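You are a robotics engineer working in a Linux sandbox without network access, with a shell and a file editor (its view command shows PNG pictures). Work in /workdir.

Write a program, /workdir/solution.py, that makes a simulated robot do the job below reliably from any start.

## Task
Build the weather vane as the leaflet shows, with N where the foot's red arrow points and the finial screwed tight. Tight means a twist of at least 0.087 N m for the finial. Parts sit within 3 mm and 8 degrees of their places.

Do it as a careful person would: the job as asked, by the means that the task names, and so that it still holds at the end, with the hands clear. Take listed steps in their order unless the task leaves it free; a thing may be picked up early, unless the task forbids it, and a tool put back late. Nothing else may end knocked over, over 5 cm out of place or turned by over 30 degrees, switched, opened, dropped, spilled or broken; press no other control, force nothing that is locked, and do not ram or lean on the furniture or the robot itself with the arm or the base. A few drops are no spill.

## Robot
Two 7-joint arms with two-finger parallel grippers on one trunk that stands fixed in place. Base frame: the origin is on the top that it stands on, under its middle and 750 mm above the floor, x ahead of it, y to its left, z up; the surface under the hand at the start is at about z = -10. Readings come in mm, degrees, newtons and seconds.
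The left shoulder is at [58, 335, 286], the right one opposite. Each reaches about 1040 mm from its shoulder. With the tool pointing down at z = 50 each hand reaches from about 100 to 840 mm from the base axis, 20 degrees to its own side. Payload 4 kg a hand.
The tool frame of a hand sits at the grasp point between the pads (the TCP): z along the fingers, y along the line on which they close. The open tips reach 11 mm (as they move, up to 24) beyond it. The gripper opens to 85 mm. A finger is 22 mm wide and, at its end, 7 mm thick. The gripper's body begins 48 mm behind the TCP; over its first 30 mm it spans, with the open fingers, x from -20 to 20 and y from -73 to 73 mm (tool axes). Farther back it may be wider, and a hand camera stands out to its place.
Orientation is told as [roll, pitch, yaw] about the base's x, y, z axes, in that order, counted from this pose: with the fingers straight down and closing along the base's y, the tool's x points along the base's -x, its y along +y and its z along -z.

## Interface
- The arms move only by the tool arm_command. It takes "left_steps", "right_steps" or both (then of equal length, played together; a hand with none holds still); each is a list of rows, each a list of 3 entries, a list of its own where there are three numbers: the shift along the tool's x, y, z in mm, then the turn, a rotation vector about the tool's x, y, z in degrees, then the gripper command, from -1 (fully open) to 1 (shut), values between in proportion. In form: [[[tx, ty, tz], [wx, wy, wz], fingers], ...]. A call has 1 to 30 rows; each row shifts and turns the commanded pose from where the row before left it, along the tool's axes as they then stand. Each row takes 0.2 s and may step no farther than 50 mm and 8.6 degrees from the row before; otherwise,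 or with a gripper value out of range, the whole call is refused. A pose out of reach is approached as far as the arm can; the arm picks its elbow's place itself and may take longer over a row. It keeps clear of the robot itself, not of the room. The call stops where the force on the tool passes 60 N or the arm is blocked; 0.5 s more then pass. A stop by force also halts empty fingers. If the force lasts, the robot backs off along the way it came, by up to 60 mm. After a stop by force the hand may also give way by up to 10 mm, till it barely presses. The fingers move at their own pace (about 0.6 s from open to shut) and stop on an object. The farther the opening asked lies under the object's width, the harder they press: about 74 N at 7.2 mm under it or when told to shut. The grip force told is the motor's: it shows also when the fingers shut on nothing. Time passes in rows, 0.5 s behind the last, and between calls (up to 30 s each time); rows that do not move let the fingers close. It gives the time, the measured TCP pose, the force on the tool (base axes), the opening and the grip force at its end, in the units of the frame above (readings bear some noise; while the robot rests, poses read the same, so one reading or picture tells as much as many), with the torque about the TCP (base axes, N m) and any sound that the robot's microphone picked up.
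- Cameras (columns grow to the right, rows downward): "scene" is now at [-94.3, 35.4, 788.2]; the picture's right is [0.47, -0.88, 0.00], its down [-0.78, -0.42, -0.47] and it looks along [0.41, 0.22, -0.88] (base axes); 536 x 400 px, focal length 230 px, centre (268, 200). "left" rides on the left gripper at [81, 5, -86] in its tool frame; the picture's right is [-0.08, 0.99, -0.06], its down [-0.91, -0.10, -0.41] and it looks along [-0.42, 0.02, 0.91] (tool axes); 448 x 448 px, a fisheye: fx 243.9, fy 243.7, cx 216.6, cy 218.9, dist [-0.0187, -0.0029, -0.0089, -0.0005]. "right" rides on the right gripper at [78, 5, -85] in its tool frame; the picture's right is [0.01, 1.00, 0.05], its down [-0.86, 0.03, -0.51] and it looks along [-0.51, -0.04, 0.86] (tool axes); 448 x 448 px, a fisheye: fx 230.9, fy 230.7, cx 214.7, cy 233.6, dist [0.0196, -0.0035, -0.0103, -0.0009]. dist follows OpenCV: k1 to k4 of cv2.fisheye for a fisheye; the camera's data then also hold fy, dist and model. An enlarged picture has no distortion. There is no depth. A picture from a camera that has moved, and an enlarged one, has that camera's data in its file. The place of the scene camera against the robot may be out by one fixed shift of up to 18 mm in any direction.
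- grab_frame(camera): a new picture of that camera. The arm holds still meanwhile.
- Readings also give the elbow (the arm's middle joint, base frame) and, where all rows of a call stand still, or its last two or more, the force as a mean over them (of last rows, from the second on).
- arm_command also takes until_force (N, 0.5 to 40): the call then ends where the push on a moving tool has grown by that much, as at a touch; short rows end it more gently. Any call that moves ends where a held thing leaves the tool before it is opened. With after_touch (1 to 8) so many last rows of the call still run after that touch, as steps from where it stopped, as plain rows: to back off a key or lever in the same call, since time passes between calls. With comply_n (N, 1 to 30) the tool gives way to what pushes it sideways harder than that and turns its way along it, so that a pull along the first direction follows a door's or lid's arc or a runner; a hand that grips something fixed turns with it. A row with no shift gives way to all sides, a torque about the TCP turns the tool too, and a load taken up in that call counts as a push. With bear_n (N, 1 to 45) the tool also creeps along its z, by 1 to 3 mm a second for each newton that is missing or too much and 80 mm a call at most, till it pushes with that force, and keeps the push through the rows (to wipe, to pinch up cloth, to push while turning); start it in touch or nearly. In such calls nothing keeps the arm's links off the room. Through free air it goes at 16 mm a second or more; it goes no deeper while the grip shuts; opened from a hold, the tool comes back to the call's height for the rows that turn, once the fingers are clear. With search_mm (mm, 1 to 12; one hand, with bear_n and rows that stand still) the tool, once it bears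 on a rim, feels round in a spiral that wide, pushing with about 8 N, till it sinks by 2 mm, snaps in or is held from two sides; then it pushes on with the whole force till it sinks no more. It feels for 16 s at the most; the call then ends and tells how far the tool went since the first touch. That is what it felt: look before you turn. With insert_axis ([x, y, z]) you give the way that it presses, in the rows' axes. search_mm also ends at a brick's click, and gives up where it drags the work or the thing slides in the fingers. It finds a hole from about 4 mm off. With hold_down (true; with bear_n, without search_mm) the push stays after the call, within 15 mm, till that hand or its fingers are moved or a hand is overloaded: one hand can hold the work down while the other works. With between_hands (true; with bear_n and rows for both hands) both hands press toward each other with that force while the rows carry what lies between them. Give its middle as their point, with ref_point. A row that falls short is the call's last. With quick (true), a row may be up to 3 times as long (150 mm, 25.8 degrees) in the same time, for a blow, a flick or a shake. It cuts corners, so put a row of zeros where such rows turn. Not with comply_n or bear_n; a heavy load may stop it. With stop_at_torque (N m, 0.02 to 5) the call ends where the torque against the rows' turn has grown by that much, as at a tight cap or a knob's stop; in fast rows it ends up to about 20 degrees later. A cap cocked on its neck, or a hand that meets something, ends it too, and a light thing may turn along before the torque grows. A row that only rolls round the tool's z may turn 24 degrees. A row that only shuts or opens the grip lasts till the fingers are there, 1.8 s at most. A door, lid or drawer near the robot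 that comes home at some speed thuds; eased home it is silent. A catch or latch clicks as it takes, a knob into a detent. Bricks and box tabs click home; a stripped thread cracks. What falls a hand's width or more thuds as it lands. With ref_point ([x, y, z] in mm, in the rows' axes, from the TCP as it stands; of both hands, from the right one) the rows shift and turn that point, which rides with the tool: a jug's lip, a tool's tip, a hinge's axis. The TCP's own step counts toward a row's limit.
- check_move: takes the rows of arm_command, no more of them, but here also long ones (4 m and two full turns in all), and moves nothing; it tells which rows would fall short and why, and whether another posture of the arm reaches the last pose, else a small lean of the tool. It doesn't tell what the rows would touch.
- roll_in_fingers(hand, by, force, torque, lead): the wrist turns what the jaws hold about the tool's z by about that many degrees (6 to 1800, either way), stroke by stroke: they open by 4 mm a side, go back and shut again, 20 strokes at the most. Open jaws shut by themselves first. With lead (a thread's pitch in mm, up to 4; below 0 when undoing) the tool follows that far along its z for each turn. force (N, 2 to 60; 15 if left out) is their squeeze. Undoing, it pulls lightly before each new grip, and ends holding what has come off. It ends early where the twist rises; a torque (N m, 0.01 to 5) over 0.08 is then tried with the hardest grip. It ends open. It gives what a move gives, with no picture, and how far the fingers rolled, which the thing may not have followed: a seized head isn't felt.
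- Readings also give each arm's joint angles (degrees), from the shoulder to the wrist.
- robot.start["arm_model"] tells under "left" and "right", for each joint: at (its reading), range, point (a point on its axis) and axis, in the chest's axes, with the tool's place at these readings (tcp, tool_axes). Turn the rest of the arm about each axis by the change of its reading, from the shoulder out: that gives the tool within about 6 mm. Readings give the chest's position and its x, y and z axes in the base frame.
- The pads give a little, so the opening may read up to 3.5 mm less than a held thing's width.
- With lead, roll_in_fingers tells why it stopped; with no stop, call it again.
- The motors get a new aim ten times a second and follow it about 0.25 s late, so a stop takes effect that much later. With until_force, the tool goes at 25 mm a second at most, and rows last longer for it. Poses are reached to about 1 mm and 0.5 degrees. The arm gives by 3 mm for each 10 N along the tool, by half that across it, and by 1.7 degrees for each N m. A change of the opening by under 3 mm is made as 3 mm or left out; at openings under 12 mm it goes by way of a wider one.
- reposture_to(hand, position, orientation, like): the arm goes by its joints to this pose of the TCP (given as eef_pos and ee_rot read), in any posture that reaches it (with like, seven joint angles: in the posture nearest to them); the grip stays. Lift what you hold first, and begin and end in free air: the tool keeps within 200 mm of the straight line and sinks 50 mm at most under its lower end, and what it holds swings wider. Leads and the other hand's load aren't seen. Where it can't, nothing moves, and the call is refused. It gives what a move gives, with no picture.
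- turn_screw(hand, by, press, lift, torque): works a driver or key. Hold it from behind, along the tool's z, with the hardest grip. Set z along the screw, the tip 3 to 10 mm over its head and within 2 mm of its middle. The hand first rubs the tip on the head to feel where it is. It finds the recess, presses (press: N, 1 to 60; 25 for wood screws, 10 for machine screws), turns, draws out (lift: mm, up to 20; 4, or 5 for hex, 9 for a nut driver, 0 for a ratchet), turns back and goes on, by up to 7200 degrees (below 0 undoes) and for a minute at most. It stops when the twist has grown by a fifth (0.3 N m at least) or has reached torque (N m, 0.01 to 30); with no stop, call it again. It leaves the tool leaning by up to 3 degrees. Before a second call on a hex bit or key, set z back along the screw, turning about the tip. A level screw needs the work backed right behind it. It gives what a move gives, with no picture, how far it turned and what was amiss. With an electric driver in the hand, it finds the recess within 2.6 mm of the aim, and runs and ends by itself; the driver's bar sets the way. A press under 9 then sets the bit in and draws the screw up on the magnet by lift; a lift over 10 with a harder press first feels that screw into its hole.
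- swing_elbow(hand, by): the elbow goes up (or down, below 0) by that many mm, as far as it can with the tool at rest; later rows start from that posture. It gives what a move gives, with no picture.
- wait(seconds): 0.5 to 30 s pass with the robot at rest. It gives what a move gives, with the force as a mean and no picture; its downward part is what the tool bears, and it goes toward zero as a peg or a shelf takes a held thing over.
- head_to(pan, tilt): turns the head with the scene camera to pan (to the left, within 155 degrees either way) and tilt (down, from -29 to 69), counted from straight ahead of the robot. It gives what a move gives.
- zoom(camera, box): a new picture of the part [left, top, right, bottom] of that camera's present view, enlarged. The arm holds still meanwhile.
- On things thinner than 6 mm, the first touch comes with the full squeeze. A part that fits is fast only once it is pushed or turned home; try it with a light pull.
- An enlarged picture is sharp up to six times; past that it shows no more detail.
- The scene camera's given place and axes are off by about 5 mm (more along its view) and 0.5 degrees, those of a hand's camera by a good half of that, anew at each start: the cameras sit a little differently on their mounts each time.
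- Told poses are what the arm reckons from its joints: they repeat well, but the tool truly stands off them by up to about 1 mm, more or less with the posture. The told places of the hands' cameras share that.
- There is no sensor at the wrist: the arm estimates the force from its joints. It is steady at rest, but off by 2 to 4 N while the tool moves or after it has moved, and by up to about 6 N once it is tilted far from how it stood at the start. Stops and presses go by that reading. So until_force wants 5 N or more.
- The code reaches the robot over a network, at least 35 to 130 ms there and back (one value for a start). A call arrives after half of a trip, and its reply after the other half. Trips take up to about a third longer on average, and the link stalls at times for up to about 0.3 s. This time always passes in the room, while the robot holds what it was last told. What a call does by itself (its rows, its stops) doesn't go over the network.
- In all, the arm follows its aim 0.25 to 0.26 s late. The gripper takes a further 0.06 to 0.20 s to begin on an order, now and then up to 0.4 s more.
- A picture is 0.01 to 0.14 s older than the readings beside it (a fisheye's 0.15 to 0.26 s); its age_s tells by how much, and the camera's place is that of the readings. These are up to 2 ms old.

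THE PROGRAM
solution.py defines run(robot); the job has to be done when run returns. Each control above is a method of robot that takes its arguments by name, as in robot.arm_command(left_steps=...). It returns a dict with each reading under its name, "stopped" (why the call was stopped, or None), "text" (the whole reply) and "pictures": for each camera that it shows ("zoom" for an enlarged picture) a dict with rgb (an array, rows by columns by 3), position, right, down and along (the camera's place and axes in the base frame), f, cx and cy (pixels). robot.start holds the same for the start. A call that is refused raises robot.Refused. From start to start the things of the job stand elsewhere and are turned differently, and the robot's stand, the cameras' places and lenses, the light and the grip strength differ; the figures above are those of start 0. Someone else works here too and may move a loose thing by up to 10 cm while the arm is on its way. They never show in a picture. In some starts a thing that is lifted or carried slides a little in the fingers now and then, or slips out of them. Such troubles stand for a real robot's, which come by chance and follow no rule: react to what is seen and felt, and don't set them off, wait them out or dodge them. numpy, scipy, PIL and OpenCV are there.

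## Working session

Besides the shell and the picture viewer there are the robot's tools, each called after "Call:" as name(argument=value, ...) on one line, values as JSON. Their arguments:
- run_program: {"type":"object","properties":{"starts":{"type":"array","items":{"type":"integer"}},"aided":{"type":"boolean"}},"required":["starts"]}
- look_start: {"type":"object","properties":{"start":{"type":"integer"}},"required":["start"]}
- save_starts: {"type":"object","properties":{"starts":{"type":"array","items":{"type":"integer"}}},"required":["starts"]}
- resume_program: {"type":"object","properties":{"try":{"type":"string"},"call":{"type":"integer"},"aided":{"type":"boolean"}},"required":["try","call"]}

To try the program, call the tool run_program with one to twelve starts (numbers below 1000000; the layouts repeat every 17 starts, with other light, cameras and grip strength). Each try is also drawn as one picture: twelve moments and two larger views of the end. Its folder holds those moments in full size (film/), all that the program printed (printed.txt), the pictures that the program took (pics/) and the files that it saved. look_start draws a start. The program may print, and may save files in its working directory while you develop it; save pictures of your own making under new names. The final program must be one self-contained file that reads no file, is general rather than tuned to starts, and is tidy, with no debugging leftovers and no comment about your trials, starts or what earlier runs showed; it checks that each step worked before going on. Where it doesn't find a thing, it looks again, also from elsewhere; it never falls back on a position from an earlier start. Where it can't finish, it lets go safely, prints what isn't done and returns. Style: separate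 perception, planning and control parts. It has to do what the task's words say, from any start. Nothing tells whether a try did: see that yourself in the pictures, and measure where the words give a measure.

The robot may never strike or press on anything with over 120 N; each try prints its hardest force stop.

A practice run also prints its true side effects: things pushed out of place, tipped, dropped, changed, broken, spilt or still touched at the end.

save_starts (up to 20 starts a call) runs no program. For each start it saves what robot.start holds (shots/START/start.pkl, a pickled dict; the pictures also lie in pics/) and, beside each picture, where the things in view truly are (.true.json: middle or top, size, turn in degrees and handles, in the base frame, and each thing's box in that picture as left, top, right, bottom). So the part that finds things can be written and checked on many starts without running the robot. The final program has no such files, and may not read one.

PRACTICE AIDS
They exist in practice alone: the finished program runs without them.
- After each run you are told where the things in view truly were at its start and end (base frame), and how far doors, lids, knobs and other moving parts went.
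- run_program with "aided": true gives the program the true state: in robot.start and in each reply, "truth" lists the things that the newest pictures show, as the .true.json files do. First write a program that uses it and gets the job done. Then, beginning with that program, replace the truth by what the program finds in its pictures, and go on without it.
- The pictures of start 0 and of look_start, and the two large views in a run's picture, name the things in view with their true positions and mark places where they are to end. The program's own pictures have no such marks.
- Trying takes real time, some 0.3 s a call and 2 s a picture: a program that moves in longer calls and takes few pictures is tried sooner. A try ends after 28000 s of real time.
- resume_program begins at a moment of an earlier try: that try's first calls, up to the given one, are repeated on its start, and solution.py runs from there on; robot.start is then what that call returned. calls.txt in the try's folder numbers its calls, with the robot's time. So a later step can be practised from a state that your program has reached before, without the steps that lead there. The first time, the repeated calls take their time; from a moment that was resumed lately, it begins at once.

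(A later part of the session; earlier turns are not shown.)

```bash
cd /workdir && cat src/a_geometry.py src/b1_shapes.py src/b2_scene.py
```

```text
"""Builds the weather vane of the leaflet with two arms and their hand cameras.

Lengths are in mm, angles in degrees, poses are 4 x 4 matrices in the base frame.
The file has these parts: geometry, shapes, the scene, perception, planning, control and the job.
"""
import itertools
from collections import namedtuple
from contextlib import contextmanager, suppress
from copy import copy
from functools import lru_cache

import cv2
import numpy as np
from scipy.spatial import ConvexHull
from scipy.spatial.transform import Rotation

# =============================================================================
# Geometry
# =============================================================================

X, Y, Z = np.eye(3)
TOOL_DOWN = np.diag([-1.0, 1.0, -1.0, 1.0])
inverse = np.linalg.inv


def length(vectors):
    return np.sqrt(np.einsum("...i,...i", vectors, vectors))


def unit(vectors):
    return vectors / np.maximum(length(vectors), 1e-9)[..., None]


def turn(axis, degrees):
    """The pose (or poses) turned about a unit axis through the origin."""
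    angle = np.radians(degrees)[..., None, None]
    cross = np.zeros((4, 4))
    cross[:3, :3] = [[0, -axis[2], axis[1]], [axis[2], 0, -axis[0]], [-axis[1], axis[0], 0]]
    return np.eye(4) + np.sin(angle) * cross + (1 - np.cos(angle)) * (cross @ cross)


def shift(offset):
    """The pose (or poses) shifted by an offset."""
    offset = np.asarray(offset, float)
    pose = np.tile(np.eye(4), offset.shape[:-1] + (1, 1))
    pose[..., :3, 3] = offset
    return pose


def placed(pose, points):
    """Points given in a pose's axes, told in the axes that the pose is given in."""
    return points @ np.swapaxes(pose[..., :3, :3], -1, -2) + pose[..., None, :3, 3]


def nudged(pose, step):
    """The pose shifted by step[:3] and turned about its own origin by the vector step[3:]."""
    result = pose.copy()
    result[:3, :3] = Rotation.from_rotvec(step[3:6], degrees=True).as_matrix() @ pose[:3, :3]
    result[:3, 3] += step[:3]
    return result


def step_between(start, end):
    """The step that nudges one pose (or each of many) onto another."""
    rotation = end[..., :3, :3] @ np.swapaxes(start[..., :3, :3], -1, -2)
    return np.concatenate([end[..., :3, 3] - start[..., :3, 3],
                           Rotation.from_matrix(rotation).as_rotvec(degrees=True)], -1)


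def between(start, end, stride, swing):
    """Poses along the straight way to `end`, at most `stride` and `swing` apart."""
    step = step_between(start, end)
    count = int(max(1, np.ceil(length(step[:3]) / stride), np.ceil(length(step[3:]) / swing)))
    return [nudged(start, step * (i + 1) / count) for i in range(count)]


def raised(pose, height):
    return shift(height * Z) @ pose


def heading(pose):
    return np.degrees(np.arctan2(pose[1, 0], pose[0, 0]))


def lean(pose):
    """The angle between a pose's z and the vertical."""
    return np.degrees(np.arccos(np.clip(pose[..., 2, 2], -1, 1)))


Solid = namedtuple("Solid", "pose half radius")   # a box, grown by a radius in its x and y


def rod(start, end, radius, overhang=0.0):
    start, end = np.asarray(start, float), np.asarray(end, float)
    pose = shift((start + end) / 2)
    pose[:3, :3] = Rotation.align_vectors(unit(end - start), Z)[0].as_matrix()
    return Solid(pose, (length(end - start) / 2 + overhang) * Z, radius)


def box(pose, low, high, radius=0.0):
    low, high = np.asarray(low, float), np.asarray(high, float)
    return Solid(pose @ shift((low + high) / 2), (high - low) / 2 - radius * (X + Y), radius)


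def distance(points, solid):
    over = np.maximum(np.abs((points - solid.pose[:3, 3]) @ solid.pose[:3, :3]) - solid.half, 0)
    return np.sqrt(np.maximum(length(over[..., :2]) - solid.radius, 0) ** 2 + over[..., 2] ** 2)


def clearance(centres, radii, solids):
    """How far each set of spheres keeps from the solids, up to 40 mm; centres is (sets, spheres, 3)."""
    result = np.full(len(centres), 40.0)
    middle = (centres.min(1) + centres.max(1)) / 2
    spread = (length(centres - middle[:, None]) + radii).max(1)
    for solid in solids:
        near = distance(middle, solid) - spread < result
        if near.any():
            result[near] = np.minimum(result[near], (distance(centres[near], solid) - radii).min(1))
    return result


def obstructed(eyes, points, solids, margin):
    """Which lines from the eye (or eyes) to the points pass within the margin of a solid."""
    eyes, points = np.broadcast_arrays(eyes, points)
    result = np.zeros(len(points), bool)
    for solid in solids:
        off_line = length(np.cross(solid.pose[:3, 3] - points, unit(eyes - points)))
        near = np.flatnonzero(~result & (off_line < length(solid.half) + solid.radius + margin))
        nearest, stride = (eyes[near] + points[near]) / 2, (eyes[near] - points[near]) / 4
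        for _ in range(8):
            gap = distance(nearest, solid)
            result[near] |= gap < margin
            falls = distance(nearest + stride / 50, solid) < gap
            nearest, stride = nearest + np.where(falls[:, None], stride, -stride), stride / 2
    return result


# =============================================================================
# Shapes
# =============================================================================

class Shape:
    """A body made of convex pieces, with closed lines (rims of holes, paint) marked on it.

    An edge shows where its faces meet at over `crease` degrees; below the height `shade` it is lost in shadow.
    """

    def __init__(self, pieces, marks=(), shade=-1.0, crease=60.0):
        self.pieces, self.marks = [np.asarray(piece, float) for piece in pieces], list(marks)
        self.shade, self.crease = shade, crease
        self.corners = np.concatenate(self.pieces)
        self.middle = (self.corners.min(0) + self.corners.max(0)) / 2
        self.radius = length(self.corners - self.middle).max()
        planes, ends, sides, owners = [], [], [], []
        for index, piece in enumerate(self.pieces):
            hull = ConvexHull(piece)
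            planes.append(np.unique(hull.equations.round(5), axis=0))
            for face, corner in np.ndindex(len(hull.simplices), 3):
                other = hull.neighbors[face, corner]
                normals = hull.equations[[face, other], :3]
                if face < other and normals[0] @ normals[1] < 0.9999:
                    ends.append(piece[np.delete(hull.simplices[face], corner)])
                    sides.append(normals)
                    owners.append(index)
        for line, normal in self.marks:
            ends += list(zip(line, np.roll(line, 1, 0)))
            sides += [(normal, normal)] * len(line)
            owners += [-1] * len(line)
        self.planes, self.first_planes = np.concatenate(planes), np.cumsum([0] + [len(p) for p in planes[:-1]])
        self.ends, self.sides, self.owners = np.array(ends), np.array(sides), np.array(owners)
        self.sharp = ((self.sides[:, 0] * self.sides[:, 1]).sum(1) < np.cos(np.radians(crease))) | (self.owners < 0)

    def scaled(self, scale):
        return Shape([piece * scale for piece in self.pieces], [(line * scale, normal) for line, normal in self.marks],
                     self.shade, self.crease)

    def hides(self, points, eye):
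        """Which of the points lie behind or within the body, seen from the eye."""
        at_point = points @ self.planes[:, :3].T + self.planes[:, 3] + 0.02
        at_eye = self.planes[:, :3] @ eye + self.planes[:, 3] + 0.02
        crossing = at_point / (at_point - at_eye + 1e-12)
        enter = np.where(at_point > 0, np.where(at_eye > 0, 2, crossing), 0)
        leave = np.where((at_point <= 0) & (at_eye > 0), crossing, 1)
        return (np.maximum.reduceat(enter, self.first_planes, 1)
                < np.minimum.reduceat(leave, self.first_planes, 1)).any(1)

    def edges(self, eye, spacing):
        """Points along the edges that show from the eye, their directions, and which are outline."""
        facing = (self.sides * (eye - self.ends[:, :1])).sum(2) > 0
        outline = facing[:, 0] != facing[:, 1]
        shown = np.flatnonzero(outline | (self.sharp & facing.all(1)))
        spans = self.ends[shown, 1] - self.ends[shown, 0]
        run = np.append(0, np.cumsum(length(np.cross(spans, unit(eye - self.middle)))))
        where = np.interp(np.arange(spacing / 2, run[-1], spacing), run, range(len(run)))
        edge, share = where.astype(int), where[:, None] % 1
        points, owners = self.ends[shown[edge], 0] + share * spans[edge], self.owners[shown[edge]]
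        within = np.maximum.reduceat(points @ self.planes[:, :3].T + self.planes[:, 3], self.first_planes, 1) < 0.01
        keep = ((within.sum(1) < 2) | (owners < 0)) & (points[:, 2] > self.shade) & ~self.hides(points, eye)
        return points[keep], unit(spans[edge])[keep], outline[shown[edge]][keep]


def block(xs, ys, zs):
    return np.array(list(itertools.product(xs, ys, zs)), float)


def slab(outline, thickness):
    """A convex outline in x and z, made thick along y."""
    return np.array([(x, y, z) for x, z in outline for y in (-thickness / 2, thickness / 2)], float)


def circle(radius, z, count=32):
    angles = (np.arange(count) + 0.5) * 2 * np.pi / count
    return np.column_stack([radius * np.cos(angles), radius * np.sin(angles), np.full(count, z)])


def lathe(*profile):
    return np.concatenate([circle(radius, z) for radius, z in profile])


def bore(radius, height, count=32):
    return [(circle(radius, height, count), Z), (circle(radius, 0, count), -Z)]


def tube(radius, height, bevel=0.7):
    return lathe((radius - bevel, 0), (radius, bevel), (radius, height - bevel), (radius - bevel, height))


def letter(*strokes):
    return Shape([block((-14, 14), (-9.9, 9.9), (0, 12.3)), block((-15.9, 15.9), (-9.9, 9.9), (12.3, 16))]
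                 + [slab(stroke, 8) for stroke in strokes], crease=35)


def bar(left, right, low, high):
    return list(itertools.product((left, right), (low, high)))


def fourfold(*pieces):
    return [placed(turn(Z, angle), piece) for angle in (0, 90, 180, 270) for piece in pieces]


PLATE, SQUARE_TOP, THREAD_FOOT, SPINDLE_TOP = 8.0, 73.0, 184.0, 194.3
TENON_RADIUS, TENON_FOOT, TENON_TOP = 85.0, 10.0, 21.0
FOOT_PLATE = np.concatenate([block((-60, 60), (-60, 60), (1.3, PLATE - 1.3)), block((-58.7, 58.7), (-58.7, 58.7), (0, PLATE))])
ARROW = np.array([(-24, 30, PLATE), (24, 30, PLATE), (0, 58, PLATE)])

# The kit at its nominal size; the size of the kit at hand is measured on its foot.
# The foot's y points north. A letter reads along its x.
SHAPES = {
    "plate": Shape([FOOT_PLATE]),
    "foot": Shape([FOOT_PLATE, block((-5, 5), (-5, 5), (PLATE, SQUARE_TOP)), lathe((4, SQUARE_TOP), (4, THREAD_FOOT)),
                   lathe((3.7, THREAD_FOOT), (3.7, SPINDLE_TOP - 1.3), (2.9, SPINDLE_TOP))], [(ARROW, Z)], 5),
    "rain cone": Shape([lathe((26, 0), (26, 9), (13, 20))], bore(7.6, 20) + [(circle(13, 20), Z)]),
    "short sleeve": Shape([tube(13, 22)], bore(7.7, 22)),
    "compass cross": Shape([block((-13, 13), (-13, 13), (0, 26))] + fourfold(
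        block((13, 71.2), (-5.8, 5.8), (0.2, TENON_FOOT)), block((71.2, 98.9), (-9.8, 9.8), (0.2, TENON_FOOT)),
        np.concatenate([block((78, 92), (-4, 4), (TENON_FOOT, TENON_TOP - 1)),
                        block((79, 91), (-3, 3), (TENON_TOP,))])), bore(7.6, 26, 4)),
    "N": letter(bar(-16, -9, 16, 56), bar(9, 16, 16, 56), [(-9, 44), (-9, 56), (9, 28), (9, 16)]),
    "E": letter(bar(-15, -8, 16, 56), bar(-8, 15, 16, 23), bar(-8, 10, 32.5, 39.5), bar(-8, 15, 49, 56)),
    "S": letter(*[[(s * x, 36 + s * z) for x, z in stroke] for s in (1, -1) for stroke in (
        [(-8, -3.5), (-9, -3.5), (-15, 3.5), (-15, 13), (-9, 20), (-8, 20)], bar(-8, 15, 13, 20))],
        bar(-8, 8, 32.5, 39.5)),
    "W": letter(*[[(s * x, z) for x, z in stroke] for s in (1, -1) for stroke in (
        [(5, 16), (12, 16), (20, 56), (13.5, 56)], [(0, 33), (5, 16), (7.76, 29), (3.3, 46), (0, 46)])]),
    "copper ball": Shape([lathe(*[(np.sqrt(18 ** 2 - z ** 2), z + 15) for z in np.linspace(-15, 15, 9)])],
                         6 * bore(4.55, 30) + bore(9.95, 30)),   # little but its bore tells how it lies
    "long sleeve": Shape([tube(9, 40)], bore(4.55, 40)),
    "bearing ring": Shape([tube(14, 10)], bore(4.55, 10)),
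    "fish vane": Shape([tube(11, 26), block((-30, 70), (-4, 4), (9.5, 16.5)),
                        slab([(70, 0), (70, 26), (110, 13)], 10),
                        slab([(-94, 14), (-72, 3), (-51, 0), (-33, 3), (-26, 14), (-34, 29), (-75, 30), (-94, 20)], 3),
                        slab([(-75, 30), (-66, 46), (-34, 29)], 3),
                        slab([(-94, 20), (-112, 36), (-106, 16), (-94, 14)], 3),
                        slab([(-94, 14), (-112, 0), (-106, 16), (-94, 20)], 3)], bore(4.55, 26)),
    "finial": Shape([lathe((13.2, 0), (14, 0.8), (14, 13.6), (7, 18)),
                     lathe((7, 18), (9.8, 25), (8.8, 27.7), (2, 42))], [(circle(4.4, 0), -Z)]),
}
LETTERS = ("N", "E", "S", "W")
TUBES = ("short sleeve", "copper ball", "long sleeve", "bearing ring")
ROUND = TUBES + ("rain cone", "finial")
GREY = ("rain cone", "short sleeve", "compass cross", "long sleeve")

# The leaflet's steps in their order: the part, what carries it, and its place on that.
STEPS = {
    "rain cone": ("foot", shift(8 * Z)),
    "short sleeve": ("foot", shift(28 * Z)),
    "compass cross": ("foot", shift(50 * Z)),
    "S": ("compass cross", shift((0, -TENON_RADIUS, TENON_FOOT)) @ turn(Z, 90)),
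    "N": ("compass cross", shift((0, TENON_RADIUS, TENON_FOOT)) @ turn(Z, 90)),
    "W": ("compass cross", shift((-TENON_RADIUS, 0, TENON_FOOT))),
    "E": ("compass cross", shift((TENON_RADIUS, 0, TENON_FOOT))),
    "copper ball": ("foot", shift(76 * Z)),
    "long sleeve": ("foot", shift(106 * Z)),
    "bearing ring": ("foot", shift(146 * Z)),
    "fish vane": ("foot", shift(156 * Z)),
    "finial": ("foot", shift(THREAD_FOOT * Z)),
}


def symmetries(name):
    """The turns that leave a part as it was."""
    stride = 15 if name in ROUND else {"plate": 90, "compass cross": 90, "W": 180}.get(name, 360)
    return turn(Z, np.arange(0, 360, stride))


def resting_turns(name):
    """The ways in which a part can rest on the table, the usual one first."""
    if name in LETTERS:
        edge = {"N": 90, "W": 84}.get(name, 91)
        return [np.eye(4), turn(X, 98.5), turn(X, -98.5), turn(Y, edge), turn(Y, -edge), turn(X, 180)]
    if name == "copper ball":
        return list(turn(Y, [0, 90, 72, 55, 38]))
    if name in TUBES:
        return [np.eye(4), turn(Y, 90)]
    if name == "finial":
        return [turn(Y, 109), np.eye(4)]
    return [np.eye(4)] + {"fish vane": [turn(X, 90), turn(X, -90)], "rain cone": [turn(Y, 180), turn(Y, 90)],
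                          "compass cross": [turn(Y, 180)]}.get(name, [])


def tip_reach(gap):
    """How far the fingertips stand beyond the TCP at this opening."""
    return np.sqrt(57.15 ** 2 - (gap / 2 - 4.9) ** 2) - 32.3


@lru_cache(maxsize=None)
def hand_shape(gap):
    """The hand, a little larger than life: what it may hide from a camera."""
    tip, side = tip_reach(gap), gap / 2
    knuckle = [(x, y + dy, z + dz) for x in (-20, 20) for y, z in ((12.7, -77), (side + 7.8, tip - 45))
               for dy, dz, _ in circle(7, 0, 8)]
    half = [np.concatenate([block((-11.7, 11.7), (side - 0.7, side + 8.3), (tip, tip - 39)),
                            block((-9, 9), (side + 15,), (tip - 12, tip - 45))]), np.array(knuckle),
            np.concatenate([block((-15, 15), (side + 8, side + 34), (tip - 41, tip - 52)),
                            block((-15, 15), (20, 58 + side * 0.4), (-75, -100))])]
    return Shape(half + [piece * [1, -1, 1] for piece in half] + [
        block((-19, 19), (-40, 40), (-51, -105)), block((-38, 38), (-38, 38), (-66, -150))])


# =============================================================================
# The scene
# =============================================================================

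MAST = [rod((0, 0, -20), (0, 0, 71), 50), rod((0, 0, 71), (0, 0, 88), 33), box(np.eye(4), (-107, -27, 87), (71, 27, 108), 4),
        rod((-80, 0, 95), (-80, 0, 126), 35), rod((0, 0, 107), (-163, 0, 735), 20), rod((-150, 0, 740), (-150, 0, 950), 105)]
# The foot is screwed to the table. In its axes: the table top, the wall with its windows, and the next tables.
TABLE = box(np.eye(4), (-700, -360, -100), (700, 475, 100))
ROOM = [box(np.eye(4), (-2000, 480, -100), (2000, 900, 2000)), box(np.eye(4), (-2000, 405, 420), (2000, 900, 2000)),
        box(np.eye(4), (-2000, -1000, -100), (-850, 900, 300)), box(np.eye(4), (850, -1000, -100), (2000, 900, 300))]
PAGE_LEAN, PAGE_HALF_WIDTH, PAGE_HEIGHT = 30.0, 199.0, 287.0

Leaflet = namedtuple("Leaflet", "pose size doubt")   # the pose is that of the middle of the page's lower edge


class Scene:
    """What is known of the table and of the things on it."""

    def __init__(self):
        self.table = -5.0
        self.scale, self.shapes = 1.0, SHAPES
        self.poses = {}
        self.last_seen = {}   # the poses of parts that have since been taken or lost
        self.mounted = []
        self.leaflet = None

    def resize(self, scale):
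        self.scale, self.shapes = scale, {name: shape.scaled(scale) for name, shape in SHAPES.items()}

    def remove(self, name):
        self.last_seen[name] = self.poses.pop(name)

    def enter(self, name, pose):
        """Notes where a loose part is, and forgets any other that was thought to be there."""
        for other in self.loose_parts(self.middle(name, pose), self.shapes[name].radius):
            if min(distance(self.middle(other), solid) for solid in self.solids_of(name, pose)) < 5:
                self.remove(other)
        self.poses[name] = pose

    def accounts_for(self, name, pose):
        """Whether something is known to be where this part would be."""
        return min(distance(self.middle(name, pose), solid) for solid in self.solids()) < 5

    def middle(self, name, pose=None):
        return placed(self.poses[name] if pose is None else pose, self.shapes[name].middle[None])[0]

    def resting(self, name, rotation, spot):
        """The pose of a part that rests, turned like this, with its middle over the spot."""
        shape = self.shapes[name]
        offset = spot[:2] - self.middle(name, rotation)[:2]
        return shift((*offset, self.table - placed(rotation, shape.corners)[:, 2].min())) @ rotation

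    def goal(self, name):
        carrier, place = STEPS[name]
        return self.poses[carrier] @ shift((self.scale - 1) * place[:3, 3]) @ place

    def loose_parts(self, point, reach):
        """The parts not yet mounted that come within reach of a point, seen from above; the nearest first."""
        gaps = {name: length((self.middle(name) - point)[:2]) - self.shapes[name].radius
                for name in self.poses if name in STEPS and name not in self.mounted}
        return sorted((name for name in gaps if gaps[name] < reach), key=gaps.get)

    def covers(self, *but):
        return [(self.shapes[name], pose) for name, pose in self.poses.items() if name not in but]

    def on_table(self, points, margin=0):
        local = placed(inverse(self.poses["foot"] @ TABLE.pose), points)
        return (np.abs(local) < TABLE.half - margin)[..., :2].all(-1)

    def solids_of(self, name, pose):
        pieces = self.shapes[name].pieces
        if name in LETTERS:
            pieces = [np.concatenate(pieces[:2]), np.concatenate(pieces[2:])]
        solids = []
        for piece in pieces:
            low, high = piece.min(0), piece.max(0)
            is_round = length(piece[:, :2]).max() < 1.02 * high[:2].min()
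            solids.append(box(pose, low, high, high[:2].min() * is_round))
        return solids

    def fixtures(self):
        """The mast, the room and the leaflet, as far as they are known."""
        solids = list(MAST)
        if "foot" in self.poses:
            solids += [solid._replace(pose=self.poses["foot"] @ solid.pose) for solid in ROOM]
        if self.leaflet is not None:
            (stand, size, doubt), side = self.leaflet, PAGE_HALF_WIDTH
            solids += [box(stand @ pose, np.multiply(low, size) - doubt, np.multiply(high, size) + doubt)
                       for pose, low, high in ((turn(X, -PAGE_LEAN), (-side, 0, 0), (side, 5, PAGE_HEIGHT)),
                                               (np.eye(4), (-side, 60, 0), (side, 182, 104)),
                                               (np.eye(4), (-side, 115, 0), (side, 170, 200)))]
        return solids

    def vane(self, *but):
        """The solids of the foot and of what is mounted on it."""
        return [solid for name in ["foot"] + self.mounted if name not in but
                for solid in self.solids_of(name, self.poses[name])]

    def solids(self, *but):
        return self.fixtures() + [solid for name, pose in self.poses.items() if name not in but
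                                  for solid in self.solids_of(name, pose)]
```

```bash
cd /workdir && cat src/c1_fit.py src/c2_find.py
```

```text
# =============================================================================
# Perception
# =============================================================================

SURE, PLAIN, LIKELY = 0.78, 0.69, 0.63   # shares of a body's edges that a picture must show in place


class Picture:
    """A picture with its camera.

    `correction` is the camera's true pose in its told one; `covers` are (shape, pose) close before it.
    """

    def __init__(self, data, correction=np.eye(4), covers=()):
        self.rgb = np.asarray(data["rgb"], np.float32)
        self.size = np.array(self.rgb.shape[1::-1])
        self.told = shift(data["position"])
        self.told[:3, :3] = Rotation.from_matrix(
            np.column_stack([data["right"], data["down"], data["along"]])).as_matrix()
        self.pose, self.covers = self.told @ correction, list(covers)
        self.eye = self.pose[:3, 3]
        self.focal = np.array([data["f"], data.get("fy", data["f"])])
        self.centre = np.array([data["cx"], data["cy"]]) - 0.5
        self.distortion = np.append(1, data["dist"])[::-1] if data.get("model") == "fisheye" else None
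        self.blurred = {}

    def project(self, points, pose=np.eye(4)):
        local = placed(inverse(self.pose) @ pose, points)
        if self.distortion is None:
            return local[..., :2] / np.maximum(local[..., 2:], 1) * self.focal + self.centre
        angle = np.arctan2(length(local[..., :2]), local[..., 2])[..., None]
        bent = angle * np.polyval(self.distortion, np.minimum(angle, 1.2) ** 2)
        return unit(local[..., :2]) * bent * self.focal + self.centre

    def shows(self, points, covers=()):
        """Which of the points lie in the picture, with no cover before them."""
        pixels, rays = self.project(points), unit(points - self.eye)
        shown = ((pixels > 4) & (pixels < self.size - 5)).all(1) & (rays @ self.pose[:3, 2] > 0.55)
        for shape, pose in self.covers + list(covers):
            near = shown & (length(np.cross(placed(pose, shape.middle[None]) - self.eye, rays)) < shape.radius)
            if near.any():
                shown[near] = ~shape.hides(placed(inverse(pose), points[near]), placed(inverse(pose), self.eye[None])[0])
        return shown

    def sample(self, pixels, blur):
        blur = round(blur, 1)
        if blur not in self.blurred:
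            self.blurred[blur] = cv2.GaussianBlur(self.rgb, (0, 0), blur)
        return cv2.remap(self.blurred[blur], pixels.astype(np.float32), None, cv2.INTER_CUBIC,
                         borderMode=cv2.BORDER_REPLICATE).clip(0, 255)

    def grain(self, point):
        """The size of a pixel at that point."""
        return max((point - self.eye) @ self.pose[:3, 2], 20) / self.focal[0]


Match = namedtuple("Match", "points pixels normals offsets strength outline grain share_shown")
# One body in one picture. `pose_of` gives its pose from the unknowns; `covers` are (shape, pose) before it.
Sight = namedtuple("Sight", "picture shape pose_of covers", defaults=[()])


def match_edges(picture, shape, pose, covers, search):
    """Finds the picture's edge next to each point on the body's edges, within `search` mm."""
    eye = picture.eye[None]
    grain = picture.grain(placed(pose, shape.middle[None])[0])
    points, directions, outline = shape.edges(placed(inverse(pose), eye)[0], max(4 * grain, 0.8))
    pixels = picture.project(points, pose)
    keep = picture.shows(placed(pose, points), covers)
    points, pixels, outline = points[keep], pixels[keep], outline[keep]
    if not len(points):
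        return Match(points, pixels, pixels, np.zeros(0), np.zeros(0), outline, grain, 0.0)
    along = unit(picture.project(points + 0.1 * directions[keep], pose) - pixels)
    normals = along[:, ::-1] * [1, -1]
    stride = max(search / grain, 4) / 10
    steps = np.arange(-12, 13)
    across = pixels[:, None] + (steps * stride)[:, None] * normals[:, None]
    colours = sum(picture.sample(across + side * along[:, None], max(0.7, 0.6 * stride)) for side in (-2, 0, 2)) / 3
    slope = length(colours[:, 2:] - colours[:, :-2]) / min(2 * stride, 2.5)
    before, at, after = slope[:, :-2], slope[:, 1:-1], slope[:, 2:]
    shading = 1.5 * np.percentile(slope, 25, axis=1, keepdims=True)
    contrast = np.maximum(at - np.maximum(shading, 0.8), 0) / (colours[:, 2:-2].mean(2) + 40)
    strength = np.where((at >= before) & (at > after), contrast / (contrast + 0.05), 0)
    best = np.arange(len(points)), np.argmax(strength * np.exp(-(steps[2:-2] / 11) ** 2), 1)
    peak = np.clip((after - before)[best] / (2 * (2 * at - after - before)[best] + 1e-6), -1, 1)
    return Match(points, pixels, normals, (best[1] - 10 + peak) * stride, strength[best], outline, grain, keep.mean())


def support(matches, tolerance=0.4):
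    """The share of the bodies' edges that the pictures show in place; outlines count most."""
    found = sum(((np.abs(m.offsets) < max(1.2, tolerance / m.grain)) * np.minimum(1, m.strength / 0.35))
                @ np.where(m.outline, 1, 0.3) for m in matches)
    return found / (sum(np.where(m.outline, 1, 0.3).sum() for m in matches) + 5)


def fit(sights, spread, searches=(3, 2, 1.2, 0.8), start=None):
    """The unknowns that lay the bodies' edges on those in the pictures, and the last matches.

    `spread` tells how far from zero each unknown is likely to be.
    """
    spread = np.asarray(spread, float)
    values = np.zeros(len(spread)) if start is None else np.array(start, float)
    free = np.flatnonzero(spread)
    for search in searches:
        misses, rates, weights, widths = [], [], [], []
        for picture, shape, pose_of, covers in sights:
            match = match_edges(picture, shape, pose_of(values), covers, search)
            moved = picture.project(match.points, np.array([pose_of(values + 0.01 * e) for e in np.eye(len(spread))[free]]))
            rates.append(((moved - match.pixels) * match.normals).sum(2).T * match.grain / 0.01)
            misses.append(match.offsets * match.grain)
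            weights.append(match.strength * np.where(match.outline, 1, 0.5) / (0.5 + 2 * match.grain) ** 2)
            widths.append(np.full(len(match.points), max(search / 3, match.grain)))
        misses, rates, weights, widths = map(np.concatenate, (misses, rates, weights, widths))
        step = np.zeros(len(free))
        for leniency in (4, 2, 1, 1, 1):
            trust = weights / (1 + ((misses - rates @ step) / (leniency * widths)) ** 2) ** 2
            step = np.linalg.solve(rates.T * trust @ rates + np.diag(spread[free] ** -2),
                                   rates.T * trust @ misses - values[free] / spread[free] ** 2)
        values[free] += step
    return values, [match_edges(s.picture, s.shape, s.pose_of(values), s.covers, searches[-1]) for s in sights]


Finding = namedtuple("Finding", "name pose support match")


def refit(picture, scene, name, pose, spread, searches=(3, 2, 1.2, 0.8), covers=()):
    """Lays a body on the picture. `spread` is for its shifts, its turns about its middle and its seeming size in percent."""
    pivot = shift(scene.middle(name, pose))
    from_pivot = inverse(pivot) @ pose

    def pose_of(values):
        return pivot @ nudged(np.eye(4), values) @ np.diag([1 + 0.03 * np.tanh(values[6] / 3)] * 3 + [1]) @ from_pivot

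    values, matches = fit([Sight(picture, scene.shapes[name], pose_of, scene.covers(name) + list(covers))], spread, searches)
    return Finding(name, pose_of(np.append(values[:6], 0)), support(matches), matches[0])


def calibrate(views, foot, camera_spread):
    """Measures the foot and the cameras together, from views of it given as (camera, picture).

    Returns the foot's pose, the kit's scale, each camera's correction and each view's support.
    The unknowns are the foot's place, heading and scale, six for each camera and a small shift for each view.
    """
    cameras = sorted({camera for camera, _ in views})

    def foot_pose(values):
        return shift(values[:3]) @ foot @ turn(Z, values[3])

    def correction(values, camera):
        return nudged(np.eye(4), values[5 + 6 * cameras.index(camera):])

    def sight(index, camera, picture):
        def pose_of(values):
            true_camera = shift(values[::-1][3 * index:][:3]) @ picture.told @ correction(values, camera)
            return picture.pose @ inverse(true_camera) @ foot_pose(values) @ np.diag([1 + values[4] / 100] * 3 + [1])
        return Sight(picture, SHAPES["foot"], pose_of)

    spread = np.concatenate([(30, 30, 3, 5, 4), np.tile((1, 1, 1, 0.1, 0.1, 0.1), len(cameras)) * camera_spread,
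                             np.full(3 * len(views), 0.1 * camera_spread)])
    values, matches = fit([sight(i, *view) for i, view in enumerate(views)], spread, (14, 11, 8, 6, 4, 3, 2, 1.5, 1, 0.8))
    OFFS[:]=[values[::-1][:3*len(views)].reshape(-1,3)]  #DBG
    return (foot_pose(values), 1 + values[4] / 100, {camera: correction(values, camera) for camera in cameras},
            [support([match], 0.6) for match in matches])
OFFS=[]  #DBG


def table_grid(centre, reach, cell):
    """Points on the table round a centre, as rows along y and columns along x."""
    ticks = np.arange(-round(reach / cell), round(reach / cell) + 1) * cell
    return centre + ticks[None, :, None] * X + ticks[:, None, None] * Y


def flattened(points, eye, height):
    """Where the rays from the eye through the points come down to this height."""
    return eye + (points - eye) * ((eye[2] - height) / np.maximum(eye[2] - points[..., 2:], 10))


# Places on the leaflet's page, from the middle of its lower edge, that are printed and that are blank.
INK = [(x, 269) for x in range(-175, 15, 26)] + [
    (-152, 192), (-77, 213), (0, 215), (77, 207), (153, 195), (-153, 113), (-76, 130), (-80, 100), (5, 120),
    (80, 105), (153, 112), (153, 138), (-154, 42), (-178, 25), (-38, 25), (-38, 48), (-45, 68), (114, 32), (114, 52)]
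BLANK = [(x, 271) for x in range(55, 190, 32)] + [
    (-176, 225), (-127, 235), (-38, 222), (32, 215), (113, 225), (115, 182), (47, 140), (115, 140), (-172, 58),
    (-115, 48), (-92, 25), (-92, 68), (15, 25), (15, 65), (55, 22), (55, 60), (170, 22), (170, 68)]


def locate_leaflet(picture, table, eye, doubt):
    """The leaflet as a picture taken from this eye shows it, or None."""
    points = placed(turn(X, -PAGE_LEAN), np.array([(x, 0, z) for x, z in INK + BLANK]))
    pattern = np.repeat([-1 / len(INK), 1 / len(BLANK)], [len(INK), len(BLANK)])
    grey = np.log(picture.rgb.mean(2) + 20)
    fine, coarse = (cv2.GaussianBlur(grey, (0, 0), blur / picture.grain(500 * X)) for blur in (6, 30))
    relief = np.clip(fine - coarse, -0.25, 0.15)
    best = np.array([[500, 0, -90, 1.05]])
    for stride, counts in ((14, (20, 45, 11, 2)), (5, (2, 2, 2, 2)), (1.5, (2, 2, 2, 2))):
        steps = np.array(list(itertools.product(*[range(-n, n + 1) for n in counts]))) * [1, 1, 0.43, 0.003] * stride
        trials = (best[:, None] + steps).reshape(-1, 4)
        likeness = []
        for batch in np.array_split(trials, len(trials) // 10000 + 1):
            poses = shift(batch[:, :3] * [1, 1, 0] + table * Z + picture.eye - eye) @ turn(Z, batch[:, 2])
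            pixels = picture.project(points * batch[:, 3, None, None], poses)
            light = cv2.remap(relief, pixels.astype(np.float32), None, cv2.INTER_LINEAR)
            likeness.append(light @ pattern / (2 * light.std(1) + 0.05))
        likeness = np.concatenate(likeness)
        best = trials[np.argsort(-likeness)[:100]]
    x, y, yaw, size = best[0]
    return Leaflet(shift((x, y, table)) @ turn(Z, yaw), size, doubt) if likeness.max() > 0.66 else None


def redness(picture, grid):
    colours = np.log(picture.sample(picture.project(grid), 3 / picture.grain(grid.mean((0, 1)))) + 25)
    return 2 * (colours[..., 0] - colours[..., 1]) - np.abs(colours[..., 1] - colours[..., 2])


def red_spots(picture, scene, count=6):
    """The reddest spots of the table, where the foot's arrow may be."""
    grid = table_grid(np.array([350, 0, scene.table]), 600, 4)[:, 70:-50]
    red = redness(picture, grid)
    red -= cv2.GaussianBlur(red, (0, 0), 8)
    peaks = red == cv2.dilate(red, np.ones((25, 25)))
    return grid[peaks][np.argsort(-red[peaks])[:count]]


def unexplained_spots(picture, scene, solids):
    """The (place, radius) of each patch that stands out from the table and belongs to none of the solids."""
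    cell = 3
    grid = table_grid(picture.eye * [1, 1, 0] + scene.table * Z, 600, cell)
    colours = picture.sample(picture.project(grid), 0.8)
    table = cv2.medianBlur(colours.astype(np.uint8), 41)
    odd = np.abs(np.log((colours + 15) / (table + 15.0))).max(2) > 0.2
    sharp = cv2.morphologyEx(np.log(colours + 15), cv2.MORPH_GRADIENT, np.ones((3, 3))).max(2) > 0.3
    odd &= (cv2.dilate(sharp.astype(np.uint8), np.ones((5, 5))) > 0) & scene.on_table(grid)
    odd[odd] = picture.shows(grid[odd])
    odd[odd] = ~obstructed(picture.eye, grid[odd], solids, 6)
    count, labels = cv2.connectedComponents(cv2.dilate(odd.astype(np.uint8), np.ones((3, 3))))
    patches = sorted((grid[odd & (labels == label)] for label in range(1, count)), key=len, reverse=True)
    spots = [((patch.min(0) + patch.max(0)) / 2, length(np.ptp(patch, axis=0)) / 2) for patch in patches if len(patch) > 15]
    return [(place, radius) for place, radius in spots if radius < 190]


def edge_maps(picture, grid, cell):
    """For eight directions: how plainly an edge of that direction runs by each point of the grid."""
    blur = max(0.7, 0.5 * cell / picture.grain(grid.mean((0, 1))))
    dy, dx = np.gradient(np.log(picture.sample(picture.project(grid), blur) + 30), axis=(0, 1))
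    maps = []
    for cos, sin in turn(Z, np.arange(8) * 22.5)[:, :2, 0].astype(np.float32):
        contrast = np.maximum(length(dy * cos - dx * sin) - 1.5 * length(dx * cos + dy * sin) - 0.015, 0)
        maps.append(cv2.GaussianBlur(cv2.dilate(contrast / (contrast + 0.06), np.ones((3, 3))), (0, 0), 0.8))
    return np.array(maps)


def rough_matches(picture, scene, spot, ways, slack):
    """Slides each (name, resting turn) over the table round the spot, in all headings.

    Returns (likeness, name, pose) of the best few.
    """
    cell, reach = 1.5, 150
    maps = edge_maps(picture, table_grid(spot, reach * cell, cell), cell)
    found = []
    for name, rest in ways:
        shape, upright = scene.shapes[name], abs(rest[2, 2]) > 0.99
        free = int((slack + 0.3 * shape.radius) / cell)
        windows = np.lib.stride_tricks.sliding_window_view(maps, (2 * free + 1,) * 2, (1, 2))
        period = 360 if not upright else 1 if name in ROUND else 360 / len(symmetries(name))
        scored = []
        for yaw in np.arange(0, period, 400 / shape.radius):
            pose = scene.resting(name, turn(Z, yaw) @ rest, spot)
            pose = scene.resting(name, turn(Z, yaw) @ rest, flattened(spot, picture.eye, scene.middle(name, pose)[2]))
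            points, directions, outline = shape.edges(placed(inverse(pose), picture.eye[None])[0], 2 + shape.radius / 30)
            flat, ahead = (flattened(placed(pose, p), picture.eye, scene.table) for p in (points, points + directions))
            bins = np.round(np.arctan2(*(ahead - flat).T[1::-1]) * 8 / np.pi).astype(int) % 8
            column, row = (np.round((flat - spot).T[:2] / cell).astype(int) + reach - free)
            inside = (np.minimum(row, column) >= 0) & (np.maximum(row, column) < windows.shape[1])
            weights = np.where(outline, 1, 0.3)[inside].astype(np.float32)
            likeness = np.tensordot(weights, windows[bins[inside], row[inside], column[inside]], 1) / (weights.sum() + 3)
            slide = (np.array(np.unravel_index(likeness.argmax(), likeness.shape))[::-1] - free) * cell
            moved = flattened(spot + np.append(slide, 0), picture.eye, scene.middle(name, pose)[2])
            scored.append((likeness.max(), name, scene.resting(name, turn(Z, yaw) @ rest, moved)))
        peaks = [s for i, s in enumerate(scored) if s[0] >= max(scored[i - 1][0], scored[(i + 1) % len(scored)][0])]
        found += sorted(peaks, key=lambda s: -s[0])[:3]
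    return sorted(found, key=lambda s: -s[0])[:14]


def warmth(picture, shape, pose):
    """How much more yellow or red than the table a body looks."""
    inner = np.concatenate([0.7 * piece + 0.3 * piece.mean(0) for piece in shape.pieces])
    tints = [np.median(np.log((colours[..., 0] + 10) / (colours[..., 2] + 10)))
             for colours in (picture.sample(picture.project(inner, pose)[None], 1.0), picture.rgb[::8, ::8])]
    return tints[0] - tints[1]


def resting_spread(name, pose, room=4.0):
    """How far a part at rest may be off a pose."""
    upright = abs(pose[2, 2]) > 0.99
    tilt = 0 if upright else 8 if name == "copper ball" else 1
    return room, room, 0, tilt, tilt, 2 * room * (name not in ROUND or not upright), 1


def merit(finding):
    """Of two findings at one place, the one that explains more edges has more of this."""
    return (finding.support - 0.6) * np.sqrt(len(finding.match.points))


def identify(picture, scene, spot, names, slack=20):
    """The best finding among these parts at rest near the spot, or None."""
    def fitted(name, pose):
        return refit(picture, scene, name, pose, resting_spread(name, pose), (4, 3, 2, 1.2, 0.8))

    findings = []
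    for choice in (slice(0, 1), slice(1, None)):
        ways = [(name, rest) for name in names for rest in resting_turns(name)[choice]]
        for _, name, pose in rough_matches(picture, scene, spot, ways, slack):
            finding = fitted(name, pose)
            tint = warmth(picture, scene.shapes[name], finding.pose)
            if finding.match.share_shown > 0.5 and (tint < 0.3 if name in GREY else tint > 0.05):
                findings.append(finding)
        best = max(findings, key=merit, default=None)
        if best and best.name in LETTERS:
            best = max((fitted(name, best.pose @ turn(Z, yaw)) for name in LETTERS for yaw in (0, 180)), key=merit)
        if best and best.support > SURE:
            break
    return best


def find_again(picture, scene, name, pose):
    """Finds a part that rests about at this pose. Fits start all round it, for one edge may be taken for the next."""
    starts = [pose] + list(shift(turn(Z, np.arange(0, 360, 60))[:, :3, 0] * 3) @ pose)
    searches = [(6, 4, 3, 2, 1.2, 0.8)] + [(2, 2, 1.2, 0.8)] * 6
    return max((refit(picture, scene, name, start, resting_spread(name, pose), search)
                for start, search in zip(starts, searches)), key=lambda finding: finding.support)


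def is_legible(picture, finding):
    """Whether the finding is no letter, or one whose face is seen."""
    return finding.name not in LETTERS or abs(unit(picture.eye - finding.pose[:3, 3]) @ finding.pose[:3, 1]) > 0.4


def is_beyond_doubt(picture, finding):
    usual = abs(lean(finding.pose) - lean(resting_turns(finding.name)[0])) < 10
    return finding.support > SURE and usual and is_legible(picture, finding)


def find_foot(picture, scene, spot):
    """The pose and the seeming scale of the foot near the spot, or None."""
    for _, _, pose in rough_matches(picture, scene, spot, [("plate", np.eye(4))], 35):
        quarters = pose @ symmetries("plate")
        red = redness(picture, placed(quarters, (ARROW + ARROW.mean(0)) / 2)).mean(1)
        if red.max() - np.median(red) > 0.3:
            pose, scale, _, supports = calibrate([("any", picture)], quarters[red.argmax()], 0)
            if supports[0] > 0.55:
                return pose, scale
    return None


def measure_hold(picture, scene, name, tool, hold, squash):
    """Finds a held part. It may have slid down, pivoted or spun between the pads, which squash it by so many percent.

    The seeming size is left free, for it tells the distance poorly.
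    """
    def fitted(slide, pivoting):
        pose, pivot = raised(tool @ hold, -slide), tool.copy()
        pivot[:3, 3] = scene.middle(name, pose)

        def pose_of(values):
            sizes = 1 + (values[6] * (X + Y + Z) - values[7] * Y) / 100
            turned = pivot @ nudged(np.eye(4), np.r_[0, 0, 0, values[2:5]]) @ np.diag([*sizes, 1])
            return shift((*values[:2], 0)) @ turned @ inverse(pivot) @ pose @ turn(Z, values[5])

        spread = 0.7, 0.7, 0.2, pivoting, 0.2, 3 * (name == "fish vane"), 1.5, squash
        values, matches = fit([Sight(picture, scene.shapes[name], pose_of, scene.covers(name))],
                              spread, (4, 3, 2, 1.2, 0.8), (0,) * 7 + (squash,))
        oddness = 0.02 * (slide > 0) + slide / 500 + pivoting / 75 + length(values[:2]) / 30 + abs(values[6]) / 100
        finding = Finding(name, pose_of(np.append(values[:6], (0, 0))), support(matches), matches[0])
        return finding.support - oddness, finding

    trials = itertools.starmap(fitted, itertools.product((0, 3, 6, 9, 12), (0.3, 3)))
    return max(trials, key=lambda trial: trial[0])[1]


def find_on_carrier(picture, scene, name, rise):
    """Finds a part at its place, or caught on its way down there from the height `rise`."""
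    shape, goal = scene.shapes[name], scene.goal(name)
    yaws = {"fish vane": range(0, 360, 6), "compass cross": range(-42, 45, 6)}.get(name, [0])
    poses = [raised(goal, height) @ turn(Z, yaw) for height in np.arange(-3, rise + 3, 3) for yaw in yaws]
    play = 2 if name in LETTERS else 0.5
    spread, searches = (play, play, 3, 1, 1, 4 * (name not in ROUND), 1), (2 + 2 * play, 2 + play, 3, 2, 1.2, 0.8)
    home = refit(picture, scene, name, goal, spread, searches)
    if home.support > SURE:
        return home
    poses.sort(key=lambda pose: -support([match_edges(picture, shape, pose, scene.covers(name), 3)], 3))
    return max([home] + [refit(picture, scene, name, pose, spread, searches) for pose in poses[:8]], key=merit)


def is_home(name, pose, goal):
    """Whether a part on its carrier is down at its place. Letters rock with the cross in its play."""
    step = step_between(goal, pose)
    return step[2] < (5 if name in LETTERS else 3.5) and length(step[3:]) < 6
```

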